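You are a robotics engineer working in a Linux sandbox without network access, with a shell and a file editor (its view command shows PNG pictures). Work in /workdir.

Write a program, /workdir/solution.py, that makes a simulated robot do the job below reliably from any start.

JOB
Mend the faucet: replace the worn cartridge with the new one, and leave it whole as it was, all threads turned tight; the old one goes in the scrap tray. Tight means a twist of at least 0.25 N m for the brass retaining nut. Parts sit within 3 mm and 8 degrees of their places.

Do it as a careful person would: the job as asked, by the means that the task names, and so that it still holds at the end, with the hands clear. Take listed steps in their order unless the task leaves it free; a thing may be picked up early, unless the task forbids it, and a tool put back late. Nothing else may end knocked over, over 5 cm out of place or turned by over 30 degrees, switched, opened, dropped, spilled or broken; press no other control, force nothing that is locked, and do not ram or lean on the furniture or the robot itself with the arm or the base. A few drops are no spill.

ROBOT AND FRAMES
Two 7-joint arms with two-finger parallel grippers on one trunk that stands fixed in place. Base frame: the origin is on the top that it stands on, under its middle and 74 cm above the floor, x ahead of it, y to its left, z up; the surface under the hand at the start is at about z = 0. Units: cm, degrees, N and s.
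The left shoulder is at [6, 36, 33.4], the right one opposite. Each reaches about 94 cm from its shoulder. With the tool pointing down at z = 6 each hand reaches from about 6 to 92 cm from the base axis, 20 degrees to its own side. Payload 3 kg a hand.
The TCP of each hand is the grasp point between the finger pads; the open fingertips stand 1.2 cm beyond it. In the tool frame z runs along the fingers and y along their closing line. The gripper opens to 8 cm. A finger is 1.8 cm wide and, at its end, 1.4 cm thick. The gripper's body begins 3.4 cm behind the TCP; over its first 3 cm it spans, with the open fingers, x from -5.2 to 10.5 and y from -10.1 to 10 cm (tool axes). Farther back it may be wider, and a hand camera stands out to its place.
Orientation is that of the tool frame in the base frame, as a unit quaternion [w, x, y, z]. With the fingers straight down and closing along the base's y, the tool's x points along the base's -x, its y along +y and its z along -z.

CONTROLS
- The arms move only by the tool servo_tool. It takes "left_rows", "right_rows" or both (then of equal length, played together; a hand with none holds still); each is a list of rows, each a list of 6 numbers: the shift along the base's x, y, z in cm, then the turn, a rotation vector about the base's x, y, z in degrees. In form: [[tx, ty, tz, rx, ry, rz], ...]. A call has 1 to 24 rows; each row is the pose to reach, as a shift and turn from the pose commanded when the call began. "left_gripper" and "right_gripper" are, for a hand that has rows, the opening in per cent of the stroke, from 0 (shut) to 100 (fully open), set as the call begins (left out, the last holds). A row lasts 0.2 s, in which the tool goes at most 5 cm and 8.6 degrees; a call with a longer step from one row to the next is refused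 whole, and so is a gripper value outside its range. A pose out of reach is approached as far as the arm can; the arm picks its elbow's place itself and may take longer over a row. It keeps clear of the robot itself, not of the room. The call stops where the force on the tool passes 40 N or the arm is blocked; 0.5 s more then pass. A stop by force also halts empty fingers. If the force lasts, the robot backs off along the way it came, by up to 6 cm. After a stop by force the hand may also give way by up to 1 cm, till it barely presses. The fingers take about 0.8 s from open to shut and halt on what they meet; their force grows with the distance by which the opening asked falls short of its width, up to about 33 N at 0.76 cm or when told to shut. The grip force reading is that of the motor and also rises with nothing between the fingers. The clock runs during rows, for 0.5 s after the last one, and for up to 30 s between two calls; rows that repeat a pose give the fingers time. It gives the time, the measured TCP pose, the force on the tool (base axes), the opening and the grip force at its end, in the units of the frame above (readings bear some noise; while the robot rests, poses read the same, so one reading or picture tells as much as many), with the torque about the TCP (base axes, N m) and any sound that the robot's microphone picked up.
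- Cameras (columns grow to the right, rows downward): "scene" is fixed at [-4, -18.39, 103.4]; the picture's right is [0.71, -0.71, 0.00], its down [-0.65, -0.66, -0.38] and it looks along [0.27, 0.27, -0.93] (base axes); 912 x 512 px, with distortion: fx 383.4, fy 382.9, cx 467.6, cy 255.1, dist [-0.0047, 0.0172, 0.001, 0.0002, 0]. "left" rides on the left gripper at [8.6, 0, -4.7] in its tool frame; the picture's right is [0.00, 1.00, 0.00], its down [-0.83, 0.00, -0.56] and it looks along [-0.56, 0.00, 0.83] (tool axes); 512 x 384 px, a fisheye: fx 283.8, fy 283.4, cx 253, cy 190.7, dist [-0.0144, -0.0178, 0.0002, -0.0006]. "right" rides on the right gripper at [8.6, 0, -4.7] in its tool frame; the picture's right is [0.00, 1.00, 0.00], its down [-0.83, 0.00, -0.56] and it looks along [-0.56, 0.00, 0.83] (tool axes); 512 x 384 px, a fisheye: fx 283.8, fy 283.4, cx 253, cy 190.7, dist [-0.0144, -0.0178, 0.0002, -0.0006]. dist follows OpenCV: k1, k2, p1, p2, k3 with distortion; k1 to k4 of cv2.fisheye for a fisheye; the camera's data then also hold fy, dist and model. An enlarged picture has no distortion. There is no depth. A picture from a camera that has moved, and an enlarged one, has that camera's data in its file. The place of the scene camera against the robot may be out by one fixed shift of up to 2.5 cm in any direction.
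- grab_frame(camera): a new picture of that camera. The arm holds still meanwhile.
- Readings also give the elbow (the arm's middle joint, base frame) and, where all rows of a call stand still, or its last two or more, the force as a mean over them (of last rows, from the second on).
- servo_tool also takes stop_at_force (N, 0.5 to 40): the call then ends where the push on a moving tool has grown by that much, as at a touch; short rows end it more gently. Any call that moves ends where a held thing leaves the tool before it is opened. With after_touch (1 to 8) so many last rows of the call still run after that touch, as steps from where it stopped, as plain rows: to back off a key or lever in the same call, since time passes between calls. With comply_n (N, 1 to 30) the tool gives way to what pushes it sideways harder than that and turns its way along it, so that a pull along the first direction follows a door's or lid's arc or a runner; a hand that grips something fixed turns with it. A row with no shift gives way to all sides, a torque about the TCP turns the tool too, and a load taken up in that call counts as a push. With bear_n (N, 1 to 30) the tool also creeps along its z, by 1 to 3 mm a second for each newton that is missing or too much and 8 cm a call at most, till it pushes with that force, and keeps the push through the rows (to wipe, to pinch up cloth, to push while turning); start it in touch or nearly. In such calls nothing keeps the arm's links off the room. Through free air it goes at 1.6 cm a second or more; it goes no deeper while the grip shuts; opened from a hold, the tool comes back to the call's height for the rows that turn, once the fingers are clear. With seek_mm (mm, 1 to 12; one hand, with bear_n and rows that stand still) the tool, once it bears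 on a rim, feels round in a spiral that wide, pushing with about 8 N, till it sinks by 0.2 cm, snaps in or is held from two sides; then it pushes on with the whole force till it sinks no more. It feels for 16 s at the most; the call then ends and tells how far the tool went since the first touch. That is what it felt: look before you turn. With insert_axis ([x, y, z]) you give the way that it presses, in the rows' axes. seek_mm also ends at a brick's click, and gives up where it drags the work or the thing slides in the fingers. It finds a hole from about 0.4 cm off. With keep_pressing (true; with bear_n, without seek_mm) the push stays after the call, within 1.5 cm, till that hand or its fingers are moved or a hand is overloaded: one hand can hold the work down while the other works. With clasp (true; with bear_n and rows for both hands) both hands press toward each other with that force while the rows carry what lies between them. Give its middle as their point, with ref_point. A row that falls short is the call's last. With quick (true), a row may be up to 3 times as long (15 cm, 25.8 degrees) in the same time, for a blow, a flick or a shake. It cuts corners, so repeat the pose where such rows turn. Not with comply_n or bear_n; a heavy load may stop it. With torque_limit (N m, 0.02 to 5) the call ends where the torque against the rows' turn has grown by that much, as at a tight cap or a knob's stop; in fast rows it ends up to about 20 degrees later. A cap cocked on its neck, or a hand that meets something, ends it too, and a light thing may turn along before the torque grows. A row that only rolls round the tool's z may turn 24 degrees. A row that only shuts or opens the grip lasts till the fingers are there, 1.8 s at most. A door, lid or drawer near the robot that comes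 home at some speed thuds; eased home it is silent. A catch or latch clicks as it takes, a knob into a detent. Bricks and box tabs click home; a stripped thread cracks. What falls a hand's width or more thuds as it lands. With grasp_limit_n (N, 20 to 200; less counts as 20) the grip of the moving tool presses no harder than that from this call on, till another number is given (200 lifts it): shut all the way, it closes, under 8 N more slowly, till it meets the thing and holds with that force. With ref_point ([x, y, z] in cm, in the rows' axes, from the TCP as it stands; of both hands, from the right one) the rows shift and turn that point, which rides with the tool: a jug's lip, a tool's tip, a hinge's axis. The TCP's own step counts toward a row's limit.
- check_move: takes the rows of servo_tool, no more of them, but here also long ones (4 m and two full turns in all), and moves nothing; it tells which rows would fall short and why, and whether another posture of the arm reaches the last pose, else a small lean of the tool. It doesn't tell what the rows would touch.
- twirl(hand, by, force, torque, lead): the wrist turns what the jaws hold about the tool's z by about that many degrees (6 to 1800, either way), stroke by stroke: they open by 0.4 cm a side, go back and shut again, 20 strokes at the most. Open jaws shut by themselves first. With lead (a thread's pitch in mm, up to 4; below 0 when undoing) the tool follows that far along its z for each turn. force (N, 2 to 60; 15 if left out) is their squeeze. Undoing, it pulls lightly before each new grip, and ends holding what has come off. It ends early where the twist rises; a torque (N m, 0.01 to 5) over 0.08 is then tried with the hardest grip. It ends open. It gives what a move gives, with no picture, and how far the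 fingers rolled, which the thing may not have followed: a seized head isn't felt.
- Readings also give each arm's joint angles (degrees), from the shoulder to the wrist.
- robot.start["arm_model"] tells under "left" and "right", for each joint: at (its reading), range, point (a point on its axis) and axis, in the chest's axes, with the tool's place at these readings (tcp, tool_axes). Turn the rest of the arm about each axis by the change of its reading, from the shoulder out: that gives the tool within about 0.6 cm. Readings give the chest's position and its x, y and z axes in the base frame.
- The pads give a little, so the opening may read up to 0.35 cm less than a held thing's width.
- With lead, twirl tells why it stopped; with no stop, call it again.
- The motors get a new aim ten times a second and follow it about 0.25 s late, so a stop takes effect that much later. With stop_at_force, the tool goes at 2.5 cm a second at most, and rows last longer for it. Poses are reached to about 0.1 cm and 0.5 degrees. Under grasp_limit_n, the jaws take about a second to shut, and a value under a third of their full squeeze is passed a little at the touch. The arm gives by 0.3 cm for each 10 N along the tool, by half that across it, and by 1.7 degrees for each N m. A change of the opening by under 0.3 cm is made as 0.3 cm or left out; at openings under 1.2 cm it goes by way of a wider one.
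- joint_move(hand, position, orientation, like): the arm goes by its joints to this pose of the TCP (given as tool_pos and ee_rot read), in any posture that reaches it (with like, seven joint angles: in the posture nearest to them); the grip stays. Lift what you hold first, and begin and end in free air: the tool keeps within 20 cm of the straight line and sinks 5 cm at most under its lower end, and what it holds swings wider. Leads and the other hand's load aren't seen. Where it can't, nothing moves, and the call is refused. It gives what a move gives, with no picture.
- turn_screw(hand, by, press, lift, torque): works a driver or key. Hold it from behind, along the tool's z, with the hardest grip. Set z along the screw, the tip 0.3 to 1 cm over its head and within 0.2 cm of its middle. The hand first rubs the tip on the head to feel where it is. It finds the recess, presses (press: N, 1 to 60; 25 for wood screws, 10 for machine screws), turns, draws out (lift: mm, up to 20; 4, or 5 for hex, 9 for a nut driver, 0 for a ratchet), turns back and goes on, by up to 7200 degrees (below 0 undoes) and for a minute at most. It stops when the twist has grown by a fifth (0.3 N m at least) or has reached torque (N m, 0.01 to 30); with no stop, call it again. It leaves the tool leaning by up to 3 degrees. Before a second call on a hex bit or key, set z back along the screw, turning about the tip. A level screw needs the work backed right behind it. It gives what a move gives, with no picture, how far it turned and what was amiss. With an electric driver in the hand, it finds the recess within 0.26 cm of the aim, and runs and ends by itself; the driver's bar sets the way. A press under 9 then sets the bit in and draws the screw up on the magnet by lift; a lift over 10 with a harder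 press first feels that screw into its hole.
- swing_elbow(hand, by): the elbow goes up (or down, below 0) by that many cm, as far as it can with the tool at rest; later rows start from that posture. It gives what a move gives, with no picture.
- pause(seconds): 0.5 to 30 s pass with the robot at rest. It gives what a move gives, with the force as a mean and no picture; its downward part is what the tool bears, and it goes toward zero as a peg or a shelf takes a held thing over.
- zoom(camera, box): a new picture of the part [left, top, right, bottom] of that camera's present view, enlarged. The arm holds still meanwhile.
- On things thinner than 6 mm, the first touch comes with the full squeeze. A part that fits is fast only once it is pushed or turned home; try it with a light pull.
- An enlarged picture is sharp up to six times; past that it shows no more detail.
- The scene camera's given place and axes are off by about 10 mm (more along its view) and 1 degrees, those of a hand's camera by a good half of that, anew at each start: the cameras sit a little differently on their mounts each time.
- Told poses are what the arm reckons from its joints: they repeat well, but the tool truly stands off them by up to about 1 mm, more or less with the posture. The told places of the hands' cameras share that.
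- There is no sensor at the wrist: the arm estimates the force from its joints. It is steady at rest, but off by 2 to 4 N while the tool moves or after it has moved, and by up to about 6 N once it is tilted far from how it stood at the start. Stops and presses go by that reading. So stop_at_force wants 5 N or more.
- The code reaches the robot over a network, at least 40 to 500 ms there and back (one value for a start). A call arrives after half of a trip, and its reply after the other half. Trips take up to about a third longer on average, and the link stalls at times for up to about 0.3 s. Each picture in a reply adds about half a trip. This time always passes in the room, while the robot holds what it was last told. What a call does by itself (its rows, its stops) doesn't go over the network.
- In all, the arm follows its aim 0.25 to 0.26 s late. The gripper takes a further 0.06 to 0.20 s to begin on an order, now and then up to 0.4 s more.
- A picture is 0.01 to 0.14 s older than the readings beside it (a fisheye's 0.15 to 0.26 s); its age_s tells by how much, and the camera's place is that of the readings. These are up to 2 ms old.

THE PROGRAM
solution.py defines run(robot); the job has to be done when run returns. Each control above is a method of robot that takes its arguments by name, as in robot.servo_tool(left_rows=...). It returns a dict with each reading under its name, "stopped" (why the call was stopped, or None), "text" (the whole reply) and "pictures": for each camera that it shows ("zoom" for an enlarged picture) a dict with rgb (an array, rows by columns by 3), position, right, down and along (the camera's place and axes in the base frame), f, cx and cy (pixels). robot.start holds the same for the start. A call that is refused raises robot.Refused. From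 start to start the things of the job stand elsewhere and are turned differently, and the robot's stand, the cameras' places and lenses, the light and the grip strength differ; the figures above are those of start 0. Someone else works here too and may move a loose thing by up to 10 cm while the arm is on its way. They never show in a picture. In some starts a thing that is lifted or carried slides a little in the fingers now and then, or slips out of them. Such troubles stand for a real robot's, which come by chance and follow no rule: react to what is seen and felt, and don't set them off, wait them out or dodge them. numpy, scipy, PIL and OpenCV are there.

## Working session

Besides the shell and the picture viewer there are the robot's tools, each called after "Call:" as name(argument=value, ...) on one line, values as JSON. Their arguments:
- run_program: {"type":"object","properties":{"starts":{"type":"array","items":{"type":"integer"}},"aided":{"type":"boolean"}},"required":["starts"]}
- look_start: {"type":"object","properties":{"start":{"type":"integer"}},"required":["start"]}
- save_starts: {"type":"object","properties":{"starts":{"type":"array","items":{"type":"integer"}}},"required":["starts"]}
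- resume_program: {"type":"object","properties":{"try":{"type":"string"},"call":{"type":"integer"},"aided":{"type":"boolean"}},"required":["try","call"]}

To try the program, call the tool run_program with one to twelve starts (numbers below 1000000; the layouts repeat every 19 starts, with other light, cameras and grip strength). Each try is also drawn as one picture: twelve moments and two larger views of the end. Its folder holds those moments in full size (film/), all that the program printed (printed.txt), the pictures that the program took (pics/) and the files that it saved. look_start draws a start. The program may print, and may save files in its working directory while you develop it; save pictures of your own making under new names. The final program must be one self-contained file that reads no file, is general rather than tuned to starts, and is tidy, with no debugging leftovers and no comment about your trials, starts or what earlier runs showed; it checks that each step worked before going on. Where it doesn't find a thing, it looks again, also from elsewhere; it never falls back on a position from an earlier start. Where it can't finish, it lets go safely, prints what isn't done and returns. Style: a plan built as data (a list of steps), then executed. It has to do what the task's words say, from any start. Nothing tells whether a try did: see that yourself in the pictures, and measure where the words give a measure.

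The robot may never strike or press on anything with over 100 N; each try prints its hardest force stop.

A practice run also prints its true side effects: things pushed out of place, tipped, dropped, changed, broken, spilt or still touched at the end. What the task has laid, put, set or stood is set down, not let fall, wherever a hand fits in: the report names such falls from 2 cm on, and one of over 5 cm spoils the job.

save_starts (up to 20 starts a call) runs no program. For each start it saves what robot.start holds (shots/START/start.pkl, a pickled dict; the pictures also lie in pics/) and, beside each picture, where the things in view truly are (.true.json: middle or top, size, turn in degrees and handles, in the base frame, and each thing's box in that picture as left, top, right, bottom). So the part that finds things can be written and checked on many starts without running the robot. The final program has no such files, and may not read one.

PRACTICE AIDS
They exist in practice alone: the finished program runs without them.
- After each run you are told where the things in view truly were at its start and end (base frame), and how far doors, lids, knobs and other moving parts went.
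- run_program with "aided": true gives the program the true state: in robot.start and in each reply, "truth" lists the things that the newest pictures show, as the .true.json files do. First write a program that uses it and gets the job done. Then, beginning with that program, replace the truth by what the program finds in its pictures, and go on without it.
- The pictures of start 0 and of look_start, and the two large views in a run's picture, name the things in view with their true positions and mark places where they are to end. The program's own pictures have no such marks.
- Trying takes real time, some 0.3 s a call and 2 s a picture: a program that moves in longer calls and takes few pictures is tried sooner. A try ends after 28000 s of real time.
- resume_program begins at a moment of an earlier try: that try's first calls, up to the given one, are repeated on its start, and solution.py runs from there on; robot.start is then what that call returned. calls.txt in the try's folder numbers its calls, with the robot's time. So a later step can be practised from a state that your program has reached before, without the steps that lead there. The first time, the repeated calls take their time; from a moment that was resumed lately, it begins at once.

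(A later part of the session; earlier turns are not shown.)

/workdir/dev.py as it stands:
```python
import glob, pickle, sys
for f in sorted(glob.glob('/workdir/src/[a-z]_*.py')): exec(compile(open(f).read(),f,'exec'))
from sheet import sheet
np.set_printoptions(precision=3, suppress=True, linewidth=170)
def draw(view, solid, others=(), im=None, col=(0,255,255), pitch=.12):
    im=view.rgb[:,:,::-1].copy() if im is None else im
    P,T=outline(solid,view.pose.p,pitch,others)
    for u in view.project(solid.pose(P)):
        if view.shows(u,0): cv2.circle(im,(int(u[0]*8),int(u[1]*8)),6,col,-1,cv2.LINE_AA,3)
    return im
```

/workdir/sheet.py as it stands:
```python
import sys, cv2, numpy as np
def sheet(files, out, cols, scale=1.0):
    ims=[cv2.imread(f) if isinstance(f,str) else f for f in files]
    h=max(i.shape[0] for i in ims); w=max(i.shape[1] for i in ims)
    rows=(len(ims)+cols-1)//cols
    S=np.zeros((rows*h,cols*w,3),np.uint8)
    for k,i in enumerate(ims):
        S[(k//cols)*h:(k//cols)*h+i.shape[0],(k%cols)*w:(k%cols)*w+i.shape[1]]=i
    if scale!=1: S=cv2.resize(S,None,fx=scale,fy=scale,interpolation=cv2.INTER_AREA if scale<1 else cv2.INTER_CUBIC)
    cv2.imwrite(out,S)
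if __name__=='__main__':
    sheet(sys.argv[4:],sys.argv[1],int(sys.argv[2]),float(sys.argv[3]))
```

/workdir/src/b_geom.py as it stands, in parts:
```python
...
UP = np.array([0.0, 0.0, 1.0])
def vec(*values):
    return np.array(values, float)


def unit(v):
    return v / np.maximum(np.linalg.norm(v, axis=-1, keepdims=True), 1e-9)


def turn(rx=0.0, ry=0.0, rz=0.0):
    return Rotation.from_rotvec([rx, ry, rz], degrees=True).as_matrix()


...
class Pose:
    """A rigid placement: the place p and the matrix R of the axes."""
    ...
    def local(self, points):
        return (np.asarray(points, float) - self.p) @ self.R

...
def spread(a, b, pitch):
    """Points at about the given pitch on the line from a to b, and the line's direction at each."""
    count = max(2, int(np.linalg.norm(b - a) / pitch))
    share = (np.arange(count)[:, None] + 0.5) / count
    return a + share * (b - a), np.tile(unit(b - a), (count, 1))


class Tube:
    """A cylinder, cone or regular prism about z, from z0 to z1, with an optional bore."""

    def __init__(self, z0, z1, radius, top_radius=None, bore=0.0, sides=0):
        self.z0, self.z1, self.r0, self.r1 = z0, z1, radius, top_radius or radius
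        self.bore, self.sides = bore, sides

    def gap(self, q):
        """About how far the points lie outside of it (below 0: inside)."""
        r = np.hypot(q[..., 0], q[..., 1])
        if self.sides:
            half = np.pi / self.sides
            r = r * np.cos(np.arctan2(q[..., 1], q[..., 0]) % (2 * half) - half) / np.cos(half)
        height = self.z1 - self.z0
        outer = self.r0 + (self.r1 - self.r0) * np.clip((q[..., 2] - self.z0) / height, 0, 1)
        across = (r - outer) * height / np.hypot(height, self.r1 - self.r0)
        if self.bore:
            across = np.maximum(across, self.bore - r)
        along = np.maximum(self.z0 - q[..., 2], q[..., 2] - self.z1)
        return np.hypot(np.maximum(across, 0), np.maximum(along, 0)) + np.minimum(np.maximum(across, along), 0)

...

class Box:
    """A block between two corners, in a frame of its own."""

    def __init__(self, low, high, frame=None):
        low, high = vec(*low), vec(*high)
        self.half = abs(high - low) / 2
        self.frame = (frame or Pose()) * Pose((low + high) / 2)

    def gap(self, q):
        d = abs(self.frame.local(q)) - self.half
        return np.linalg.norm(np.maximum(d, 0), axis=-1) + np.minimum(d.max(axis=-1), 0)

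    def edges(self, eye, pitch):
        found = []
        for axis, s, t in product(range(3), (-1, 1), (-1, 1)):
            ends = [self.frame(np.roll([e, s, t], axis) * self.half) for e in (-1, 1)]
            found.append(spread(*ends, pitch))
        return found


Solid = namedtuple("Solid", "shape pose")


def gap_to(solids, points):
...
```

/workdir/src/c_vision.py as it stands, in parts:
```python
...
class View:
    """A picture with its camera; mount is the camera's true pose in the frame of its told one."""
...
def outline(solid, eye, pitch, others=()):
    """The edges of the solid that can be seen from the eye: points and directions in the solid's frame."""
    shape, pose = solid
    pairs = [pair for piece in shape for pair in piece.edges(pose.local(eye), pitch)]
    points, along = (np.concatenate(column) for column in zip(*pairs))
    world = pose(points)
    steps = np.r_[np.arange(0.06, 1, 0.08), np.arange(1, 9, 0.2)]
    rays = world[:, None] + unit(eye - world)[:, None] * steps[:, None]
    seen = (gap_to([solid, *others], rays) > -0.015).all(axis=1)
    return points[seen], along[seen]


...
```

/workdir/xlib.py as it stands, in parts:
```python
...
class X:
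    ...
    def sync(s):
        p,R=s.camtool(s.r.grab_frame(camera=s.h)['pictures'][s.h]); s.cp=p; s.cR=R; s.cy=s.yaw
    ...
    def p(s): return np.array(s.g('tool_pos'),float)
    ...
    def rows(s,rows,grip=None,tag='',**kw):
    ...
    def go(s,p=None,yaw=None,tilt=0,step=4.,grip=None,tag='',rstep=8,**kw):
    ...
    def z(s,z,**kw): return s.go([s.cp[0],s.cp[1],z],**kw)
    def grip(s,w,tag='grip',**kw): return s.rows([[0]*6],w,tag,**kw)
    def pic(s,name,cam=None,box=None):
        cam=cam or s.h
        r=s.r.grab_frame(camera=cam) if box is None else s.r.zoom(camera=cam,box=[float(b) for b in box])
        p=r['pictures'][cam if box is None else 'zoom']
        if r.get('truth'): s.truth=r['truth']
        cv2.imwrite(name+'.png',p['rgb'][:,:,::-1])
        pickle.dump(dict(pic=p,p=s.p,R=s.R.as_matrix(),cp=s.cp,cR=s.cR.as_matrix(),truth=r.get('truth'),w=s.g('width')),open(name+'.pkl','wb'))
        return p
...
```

Call:
run_program(starts=[2], aided=true)

```text
start 2: the program ran to its end; ended at 67 s after 56 calls; force stops 0; side effects: none; picture: runs/013_start2/film.png
truly, at the start (base frame, cm): cartridge middle [11.5, -4.5, 3.4], turned -166.0 degrees; faucet lever middle [19.2, -5.0, 14.8], turned -90.0 degrees; trim dome middle [22.5, -5.0, 11.9], turned -90.0 degrees; scrap tray top [22.5, 15.0, 0.4], turned -90.0 degrees; leaflet middle [49.7, -0.4, 13.3], turned -93.0 degrees
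truly, at the end (base frame, cm): cartridge middle [11.5, -4.5, 3.4], turned -166.0 degrees; faucet lever middle [19.2, -5.0, 14.8], turned -90.0 degrees; trim dome middle [22.5, -5.0, 11.9], turned -90.0 degrees; scrap tray top [22.5, 15.0, 0.4], turned -90.0 degrees; scrap tray middle [22.5, 15.0, 1.5], turned -90.0 degrees; leaflet middle [49.7, -0.4, 13.3], turned -93.0 degrees
r t=8.4 p=[ 46.88 -16.16  45.02] y=-74.9 F=[-0.5, 3.9, 0.8] Tz=-0.14 w=8.0 gf=0.1  {'head pan, tilt': [-6.1, 62.4]}
SHORT ['right hand out of reach, approached as far as the arm can: row 12 (row 12: the arm would meet the other arm; short by 1.1 cm and 5.0 degrees)']
[ 0.17  -0.966 -0.193]
l t=10.4 p=[41.98  9.87 42.04] y=0.0 F=[0.2, -1.2, -0.8] Tz=-0.01 w=8.0 gf=0.1  {'head pan, tilt': [-6.1, 62.4]}
l t=14.4 p=[41.95  9.84 42.03] y=-45.1 F=[-0.6, 1.8, -1.9] Tz=-0.06 w=8.0 gf=0.1  {'head pan, tilt': [-6.1, 62.4]}
l t=18.5 p=[41.95  9.85 42.02] y=-90.2 F=[0.0, 1.5, -2.2] Tz=-0.05 w=8.0 gf=0.0  {'head pan, tilt': [-6.1, 62.4]}
l t=22.6 p=[41.96  9.87 42.02] y=-135.2 F=[-0.4, 0.4, -2.1] Tz=-0.12 w=8.0 gf=0.2  {'head pan, tilt': [-6.1, 62.4]}
l t=26.6 p=[41.96  9.87 42.01] y=-180.3 F=[-0.6, -0.8, -0.5] Tz=-0.08 w=8.0 gf=0.1  {'head pan, tilt': [-6.1, 62.4]}
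l t=31.4 p=[41.96  9.88 42.02] y=-252.2 F=[-0.6, 0.9, 0.3] Tz=-0.09 w=8.0 gf=0.1  {'head pan, tilt': [-6.1, 62.4]}
SHORT ['left hand out of reach, approached as far as the arm can: row 10 (row 10: the arm would meet the other arm; short by 0.0 cm and 8.0 degrees)']
SHORT ['left hand out of reach, approached as far as the arm can: row 3 (row 3: the arm would meet the other arm; short by 0.0 cm and 3.0 degrees)']
SHORT ['left hand out of reach, approached as far as the arm can: row 6 (row 6: the arm would meet the other arm; short by 0.0 cm and 8.0 degrees)']
grip t=40.4 p=[41.97  9.9  42.02] y=-192.3 F=[1.0, -0.8, -0.1] Tz=-0.09 w=2.26 gf=0.0  {'head pan, tilt': [-6.1, 62.4]}
SHORT ['left hand out of reach, approached as far as the arm can: row 1 (row 1: the arm would meet the other arm; short by 1.9 cm and 0.0 degrees)']
m t=60.7 p=[ 19.99 -11.92  28.05] y=149.6 F=[-0.6, 0.5, 0.9] Tz=-0.03 w=8.0 gf=0.2  {'head pan, tilt': [-6.1, 62.4]}
m t=63.6 p=[19.98 12.07 28.02] y=210.2 F=[-0.1, 0.3, -0.2] Tz=-0.03 w=8.0 gf=0.0  {'head pan, tilt': [-6.1, 62.4]}
m t=66.2 p=[14.05 -0.   28.05] y=179.7 F=[-0.1, 0.1, 0.4] Tz=-0.16 w=8.0 gf=0.0  {'head pan, tilt': [-6.1, 62.4]}
```

View /workdir/v/a.png

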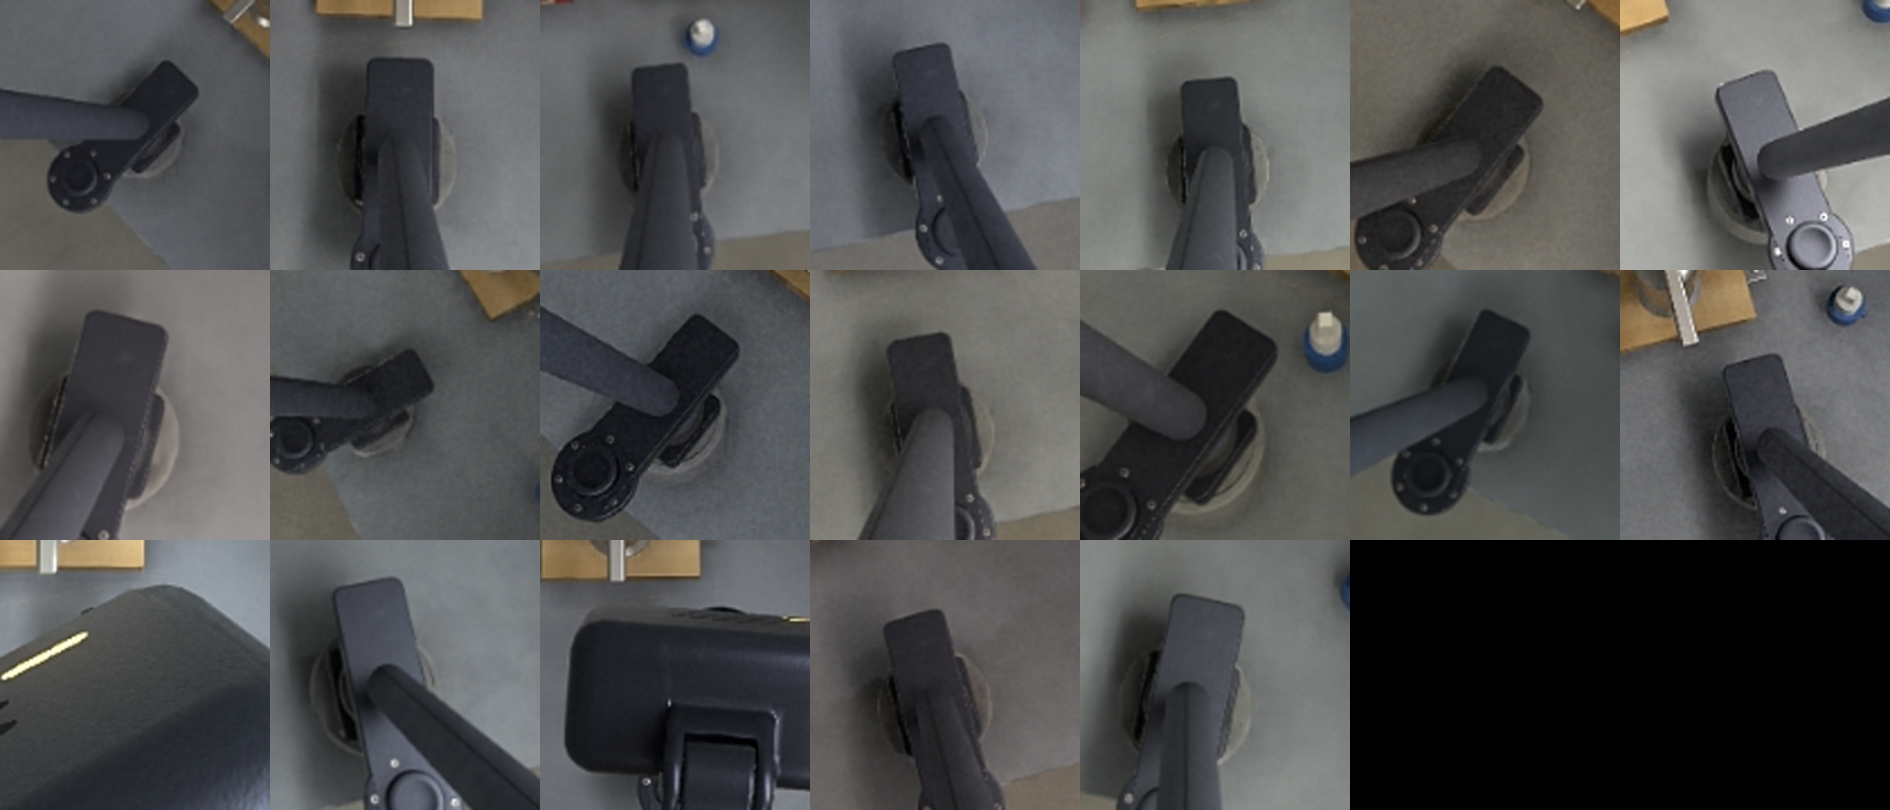

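```bash
cd /workdir && python3 sheet.py v/a.png 4 1 runs/013_start2/{h0,h1,h2,h3,h4,h5,h6,h7,m0,m1,m2}.png
```

```text
(no output)
```

View /workdir/v/a.png

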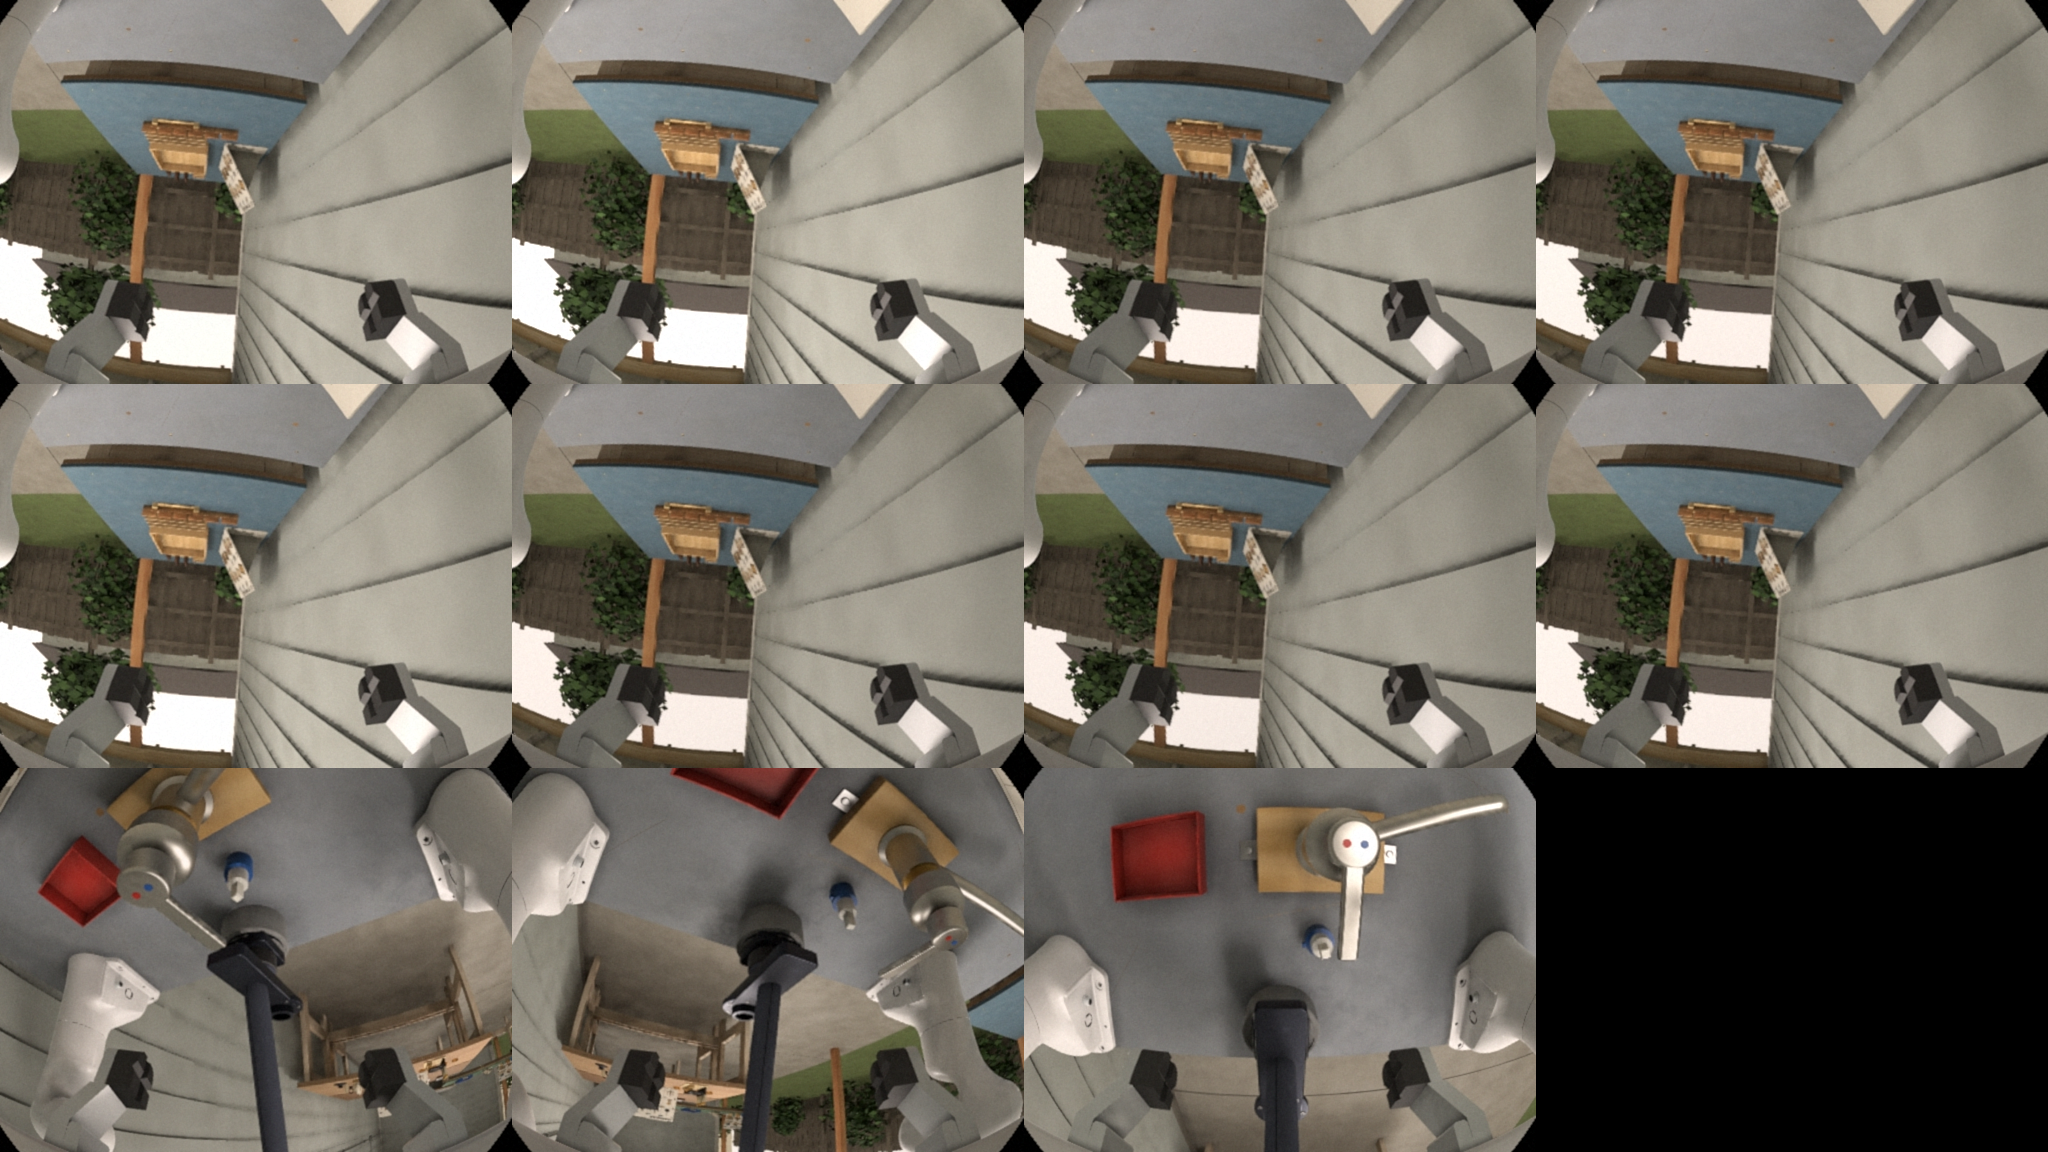

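```bash
cd /workdir && cat > e.py <<'EOF'
def run(robot):
    R=X(robot,'right'); Lf=X(robot,'left')
    R.z(45); Lf.z(40)
    Lf.go([42,8,40],0); R.go([45,-18,45],90); R.go([45,-12,42],90,tilt=-50,tag='r')
    k=0
    def shot(n):
        R.rows([[0]*6]); p=R.pic(n); d=pickle.load(open(n+'.pkl','rb')); Lf.sync(); d['other']=(Lf.cp,Lf.cR.as_matrix()); d['w']=R.last['left_width']; pickle.dump(d,open(n+'.pkl','wb'))
    for yaw in (0,-45,-90,-135,-180,-260):
        Lf.go(yaw=yaw,tag='l'); shot(f'h{k}'); k+=1
    Lf.go(yaw=-180); Lf.grip(2.3); shot(f'h{k}'); k+=1
    Lf.go(yaw=-90); shot(f'h{k}'); k+=1
EOF
cat xlib.py e.py > solution.py
```

```text
(no output)
```

Call:
run_program(starts=[2], aided=true)

```text
start 2: the program ran to its end; ended at 46 s after 40 calls; force stops 0; side effects: none; picture: runs/014_start2/film.png
truly, at the start (base frame, cm): cartridge middle [11.5, -4.5, 3.4], turned -166.0 degrees; faucet lever middle [19.2, -5.0, 14.8], turned -90.0 degrees; trim dome middle [22.5, -5.0, 11.9], turned -90.0 degrees; scrap tray top [22.5, 15.0, 0.4], turned -90.0 degrees; leaflet middle [49.7, -0.4, 13.3], turned -93.0 degrees
truly, at the end (base frame, cm): cartridge middle [11.5, -4.5, 3.4], turned -166.0 degrees; faucet lever middle [19.2, -5.0, 14.8], turned -90.0 degrees; trim dome middle [22.5, -5.0, 11.9], turned -90.0 degrees; scrap tray top [22.5, 15.0, 0.4], turned -90.0 degrees; leaflet middle [49.7, -0.4, 13.3], turned -93.0 degrees; scrap tray middle [22.5, 15.0, 1.5], turned -90.0 degrees
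r t=10.3 p=[ 45.04 -11.97  42.01] y=90.0 F=[-0.1, -0.6, -1.2] Tz=0.05 w=8.0 gf=0.0  {'head pan, tilt': [-6.1, 62.4]}
l t=11.3 p=[41.98  7.92 40.03] y=0.0 F=[-0.7, -0.6, -1.3] Tz=-0.05 w=8.0 gf=0.1  {'head pan, tilt': [-6.1, 62.4]}
l t=15.3 p=[41.95  7.83 40.05] y=-45.1 F=[-0.1, 0.5, -1.8] Tz=-0.03 w=8.0 gf=0.1  {'head pan, tilt': [-6.1, 62.4]}
l t=19.3 p=[41.98  7.9  40.04] y=-90.1 F=[-0.4, 0.5, -2.3] Tz=0.0 w=8.0 gf=0.0  {'head pan, tilt': [-6.1, 62.4]}
l t=23.3 p=[41.97  7.89 40.04] y=-135.4 F=[1.1, 1.1, -1.6] Tz=-0.03 w=8.0 gf=0.0  {'head pan, tilt': [-6.1, 62.4]}
l t=27.3 p=[41.99  7.91 40.04] y=-180.2 F=[0.4, 0.9, -0.7] Tz=-0.04 w=8.0 gf=0.0  {'head pan, tilt': [-6.1, 62.4]}
l t=32.3 p=[42.    7.9  40.02] y=-260.0 F=[-1.1, 1.0, -0.7] Tz=-0.03 w=8.0 gf=0.0  {'head pan, tilt': [-6.1, 62.4]}
grip t=38.7 p=[41.96  7.95 40.03] y=-180.0 F=[-0.9, 0.6, -0.7] Tz=-0.09 w=2.26 gf=0.0  {'head pan, tilt': [-6.1, 62.4]}
```

```bash
cd /workdir && python3 sheet.py v/a.png 4 1 runs/014_start2/h?.png
```

```text
(no output)
```

View /workdir/v/a.png

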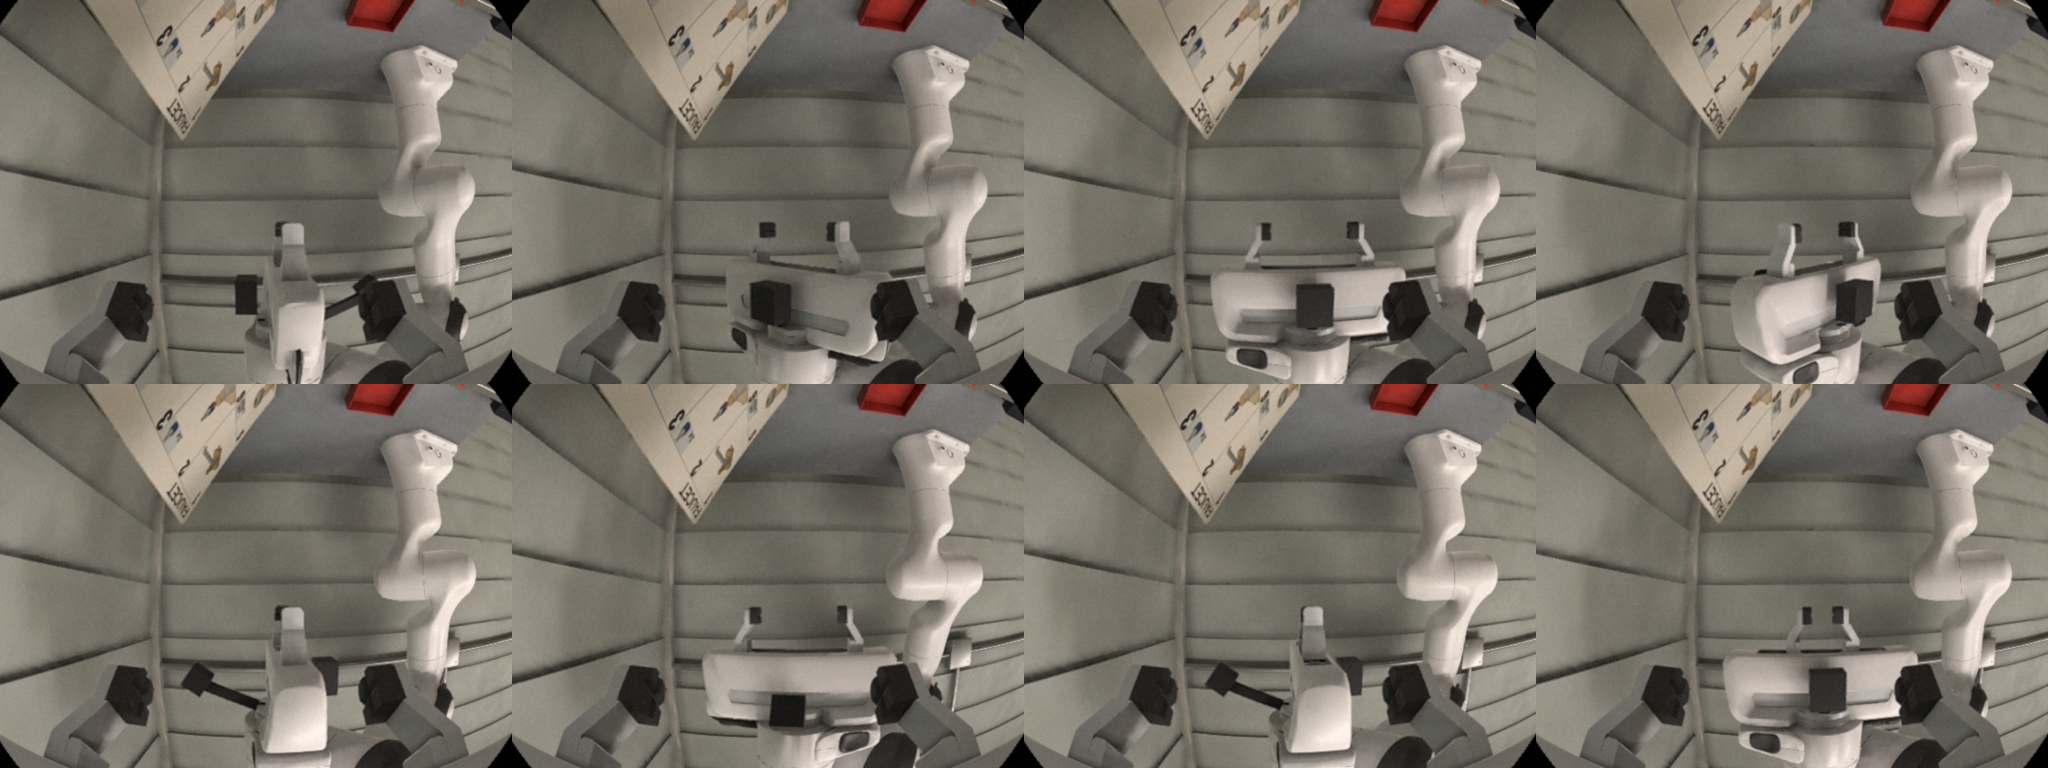

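```bash
cd /workdir && python3 - <<'EOF'
s=open('src/b_geom.py').read()
a=s.index('class Tube:'); b=s.index('class Box:')
new='''class Lathe:
    """A body turned about the z axis of its frame, round or with flat sides.

    The section is the polygon of (radius, z) corners, given anticlockwise; the first side closes it.
    """

    def __init__(self, *section, sides=0, frame=None):
        self.corners = np.array(section, float)
        self.runs = np.roll(self.corners, -1, axis=0) - self.corners
        self.outward = unit(self.runs)[:, ::-1] * [1, -1]
        self.surface = 2 * self.corners[:, 0] + self.runs[:, 0] > 0
        self.sides, self.frame = sides, frame or Pose()

    def gap(self, points):
        """About how far the points lie outside of it (below 0: inside)."""
        q = self.frame.local(points)
        r, z = np.hypot(q[..., 0], q[..., 1]), q[..., 2]
        if self.sides:
            half = np.pi / self.sides
            r = r * np.cos(np.arctan2(q[..., 1], q[..., 0]) % (2 * half) - half) / np.cos(half)
        nearest, inside = np.full(r.shape, np.inf), np.zeros(r.shape, bool)
        for (r0, z0), (dr, dz) in zip(self.corners[self.surface], self.runs[self.surface]):
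            share = np.clip(((r - r0) * dr + (z - z0) * dz) / (dr * dr + dz * dz), 0, 1)
            nearest = np.minimum(nearest, (r - r0 - share * dr) ** 2 + (z - z0 - share * dz) ** 2)
            if dz:
                inside ^= ((z0 > z) != (z0 + dz > z)) & (r < r0 + (z - z0) * dr / dz)
        return np.where(inside, -1, 1) * np.sqrt(nearest)

    def rim(self, radius, z, pitch):
        a = np.linspace(0, 2 * np.pi, self.sides or max(8, int(2 * np.pi * radius / pitch)), endpoint=False)
        points = np.c_[radius * np.cos(a), radius * np.sin(a), np.full(len(a), z)]
        if self.sides:
            return joined(spread(c, d, pitch) for c, d in zip(points, np.roll(points, -1, axis=0)))
        return points, np.c_[-np.sin(a), np.cos(a), 0 * a]

    def edges(self, eye, pitch):
        """Points and directions of its sharp rims and of its outline as seen from the eye."""
        eye, found = self.frame.local(eye), []
        away = np.hypot(eye[0], eye[1])
        for i, ((r, z), (dr, dz)) in enumerate(zip(self.corners, self.runs)):
            if r:
                points, along = self.rim(r, z, pitch)
                sight = np.c_[points[:, :2] @ eye[:2] / r - r, eye[2] - points[:, 2]]
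                before, after = self.outward[i - 1], self.outward[i]
                keep = (before @ after < 0.6) | ((sight @ before > 0) != (sight @ after > 0))
                found.append((points[keep], along[keep]))
            level = r + dr * (eye[2] - z) / dz if self.surface[i] and dz > 0 else np.inf
            for side in (-1, 1) if abs(level) < away else ():
                a = np.arctan2(eye[1], eye[0]) + side * np.arccos(level / away)
                if self.sides:
                    a = np.round(a * self.sides / (2 * np.pi)) * 2 * np.pi / self.sides
                out = vec(np.cos(a), np.sin(a), 0)
                found.append(spread(r * out + z * UP, (r + dr) * out + (z + dz) * UP, pitch))
        points, along = joined(found)
        return self.frame(points), along @ self.frame.R.T

    def skin(self, pitch):
        """Points all over its surface."""
        rims = [self.rim(max(r, 0.01), z, pitch)[0] for corner, run in zip(self.corners[self.surface], self.runs[self.surface])
                for r, z in np.linspace(corner, corner + run, 2 + int(np.linalg.norm(run) / pitch))[:-1]]
        return self.frame(np.concatenate(rims))


def tube(z0, z1, radius, bore=0.0, **more):
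    return Lathe((bore, z0), (radius, z0), (radius, z1), (bore, z1), **more)


def rod(a, b, radius):
    across = np.cross(UP, unit(b - a))
    tip = np.degrees(np.arccos(unit(b - a)[2]))
    return tube(0, np.linalg.norm(b - a), radius, frame=Pose(a, turn(*unit(across) * tip)))


'''
s=s[:a]+new+s[b:]
s=s.replace('''    count = max(2, int(np.linalg.norm(b - a) / pitch))''','''    count = max(1, int(np.linalg.norm(b - a) / pitch))''')
s=s.replace('''class Lathe:''','''def joined(pairs):
    return tuple(np.concatenate(column) for column in zip(*pairs))


class Lathe:''')
s=s.replace('''    def gap(self, q):
        d = abs(self.frame.local(q)) - self.half''','''    def gap(self, points):
        d = abs(self.frame.local(points)) - self.half''')
s=s.replace('''            found.append(spread(*ends, pitch))
        return found
''','''            found.append(spread(*ends, pitch))
        return joined(found)

    def skin(self, pitch):
        grid = np.array(list(product(*(np.linspace(-h, h, 2 + int(2 * h / pitch)) for h in self.half))))
        return self.frame(grid[np.isclose(abs(grid), self.half).any(axis=1)])
''')
s=s.replace("The section is the polygon of (radius, z) corners, given anticlockwise; the first side closes it.","The section is the polygon of its (radius, z) corners, given anticlockwise.")
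open('src/b_geom.py','w').write(s)
s=open('src/c_vision.py').read()
s=s.replace('''    pairs = [pair for piece in shape for pair in piece.edges(pose.local(eye), pitch)]
    points, along = (np.concatenate(column) for column in zip(*pairs))
''','''    points, along = joined(piece.edges(pose.local(eye), pitch) for piece in shape)
''')
open('src/c_vision.py','w').write(s)
EOF
cat > t1.py <<'EOF'
from dev import *
def hand(w):
    f=[b for s in(-1,1) for b in (Box((-.9,s*w/2,-.8),(.9,s*(w/2+1.4),1.2)),Box((-1.1,s*(w/2+.8),-3.6),(1.1,s*(w/2+2.6),-.8)))]
    return f+[Box((-2,-10.1,-5.5),(2,10.1,-3.5)),Box((-3.1,-10.3,-10.4),(3.1,10.3,-5.5)),Box((7.8,-1.4,-6.8),(10.8,1.4,-3.6)),Box((3,-.7,-9.5),(8,.7,-5.5)),Box((-5.2,-1.8,-9),(-3,1.8,-5)),tube(-28,-10.4,5)]
S=[]
for k in (0,2,4,5,6,7):
    d=pickle.load(open(f'runs/014_start2/h{k}.pkl','rb')); p=dict(d['pic']); z=3
    p['rgb']=cv2.resize(p['rgb'][190:,150:420],None,fx=z,fy=z,interpolation=cv2.INTER_CUBIC); p['f']*=z; p['fy']*=z; p['cx']=(p['cx']-150+.5)*z-.5; p['cy']=(p['cy']-190+.5)*z-.5
    v=View(p); v.shows=lambda u,m:True
    S.append(draw(v,Solid(hand(d['w']),Pose(*d['other'])),pitch=.3))
sheet(S,'v/a.png',3,.8)
S=[]
for k in range(3):
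    v=View(pickle.load(open(f'runs/013_start2/m{k}.pkl','rb'))['pic'])
    S.append(draw(v,Solid([tube(0,4,4.3),Box((-9,-2.7,6),(7.3,2.7,8)),rod(vec(0,0,8),vec(-7.8,-.9,85),1.4)],Pose()),pitch=.5))
sheet(S,'v/b.png',3,1.3)
EOF
python3 t1.py
```

```text
(no output)
```

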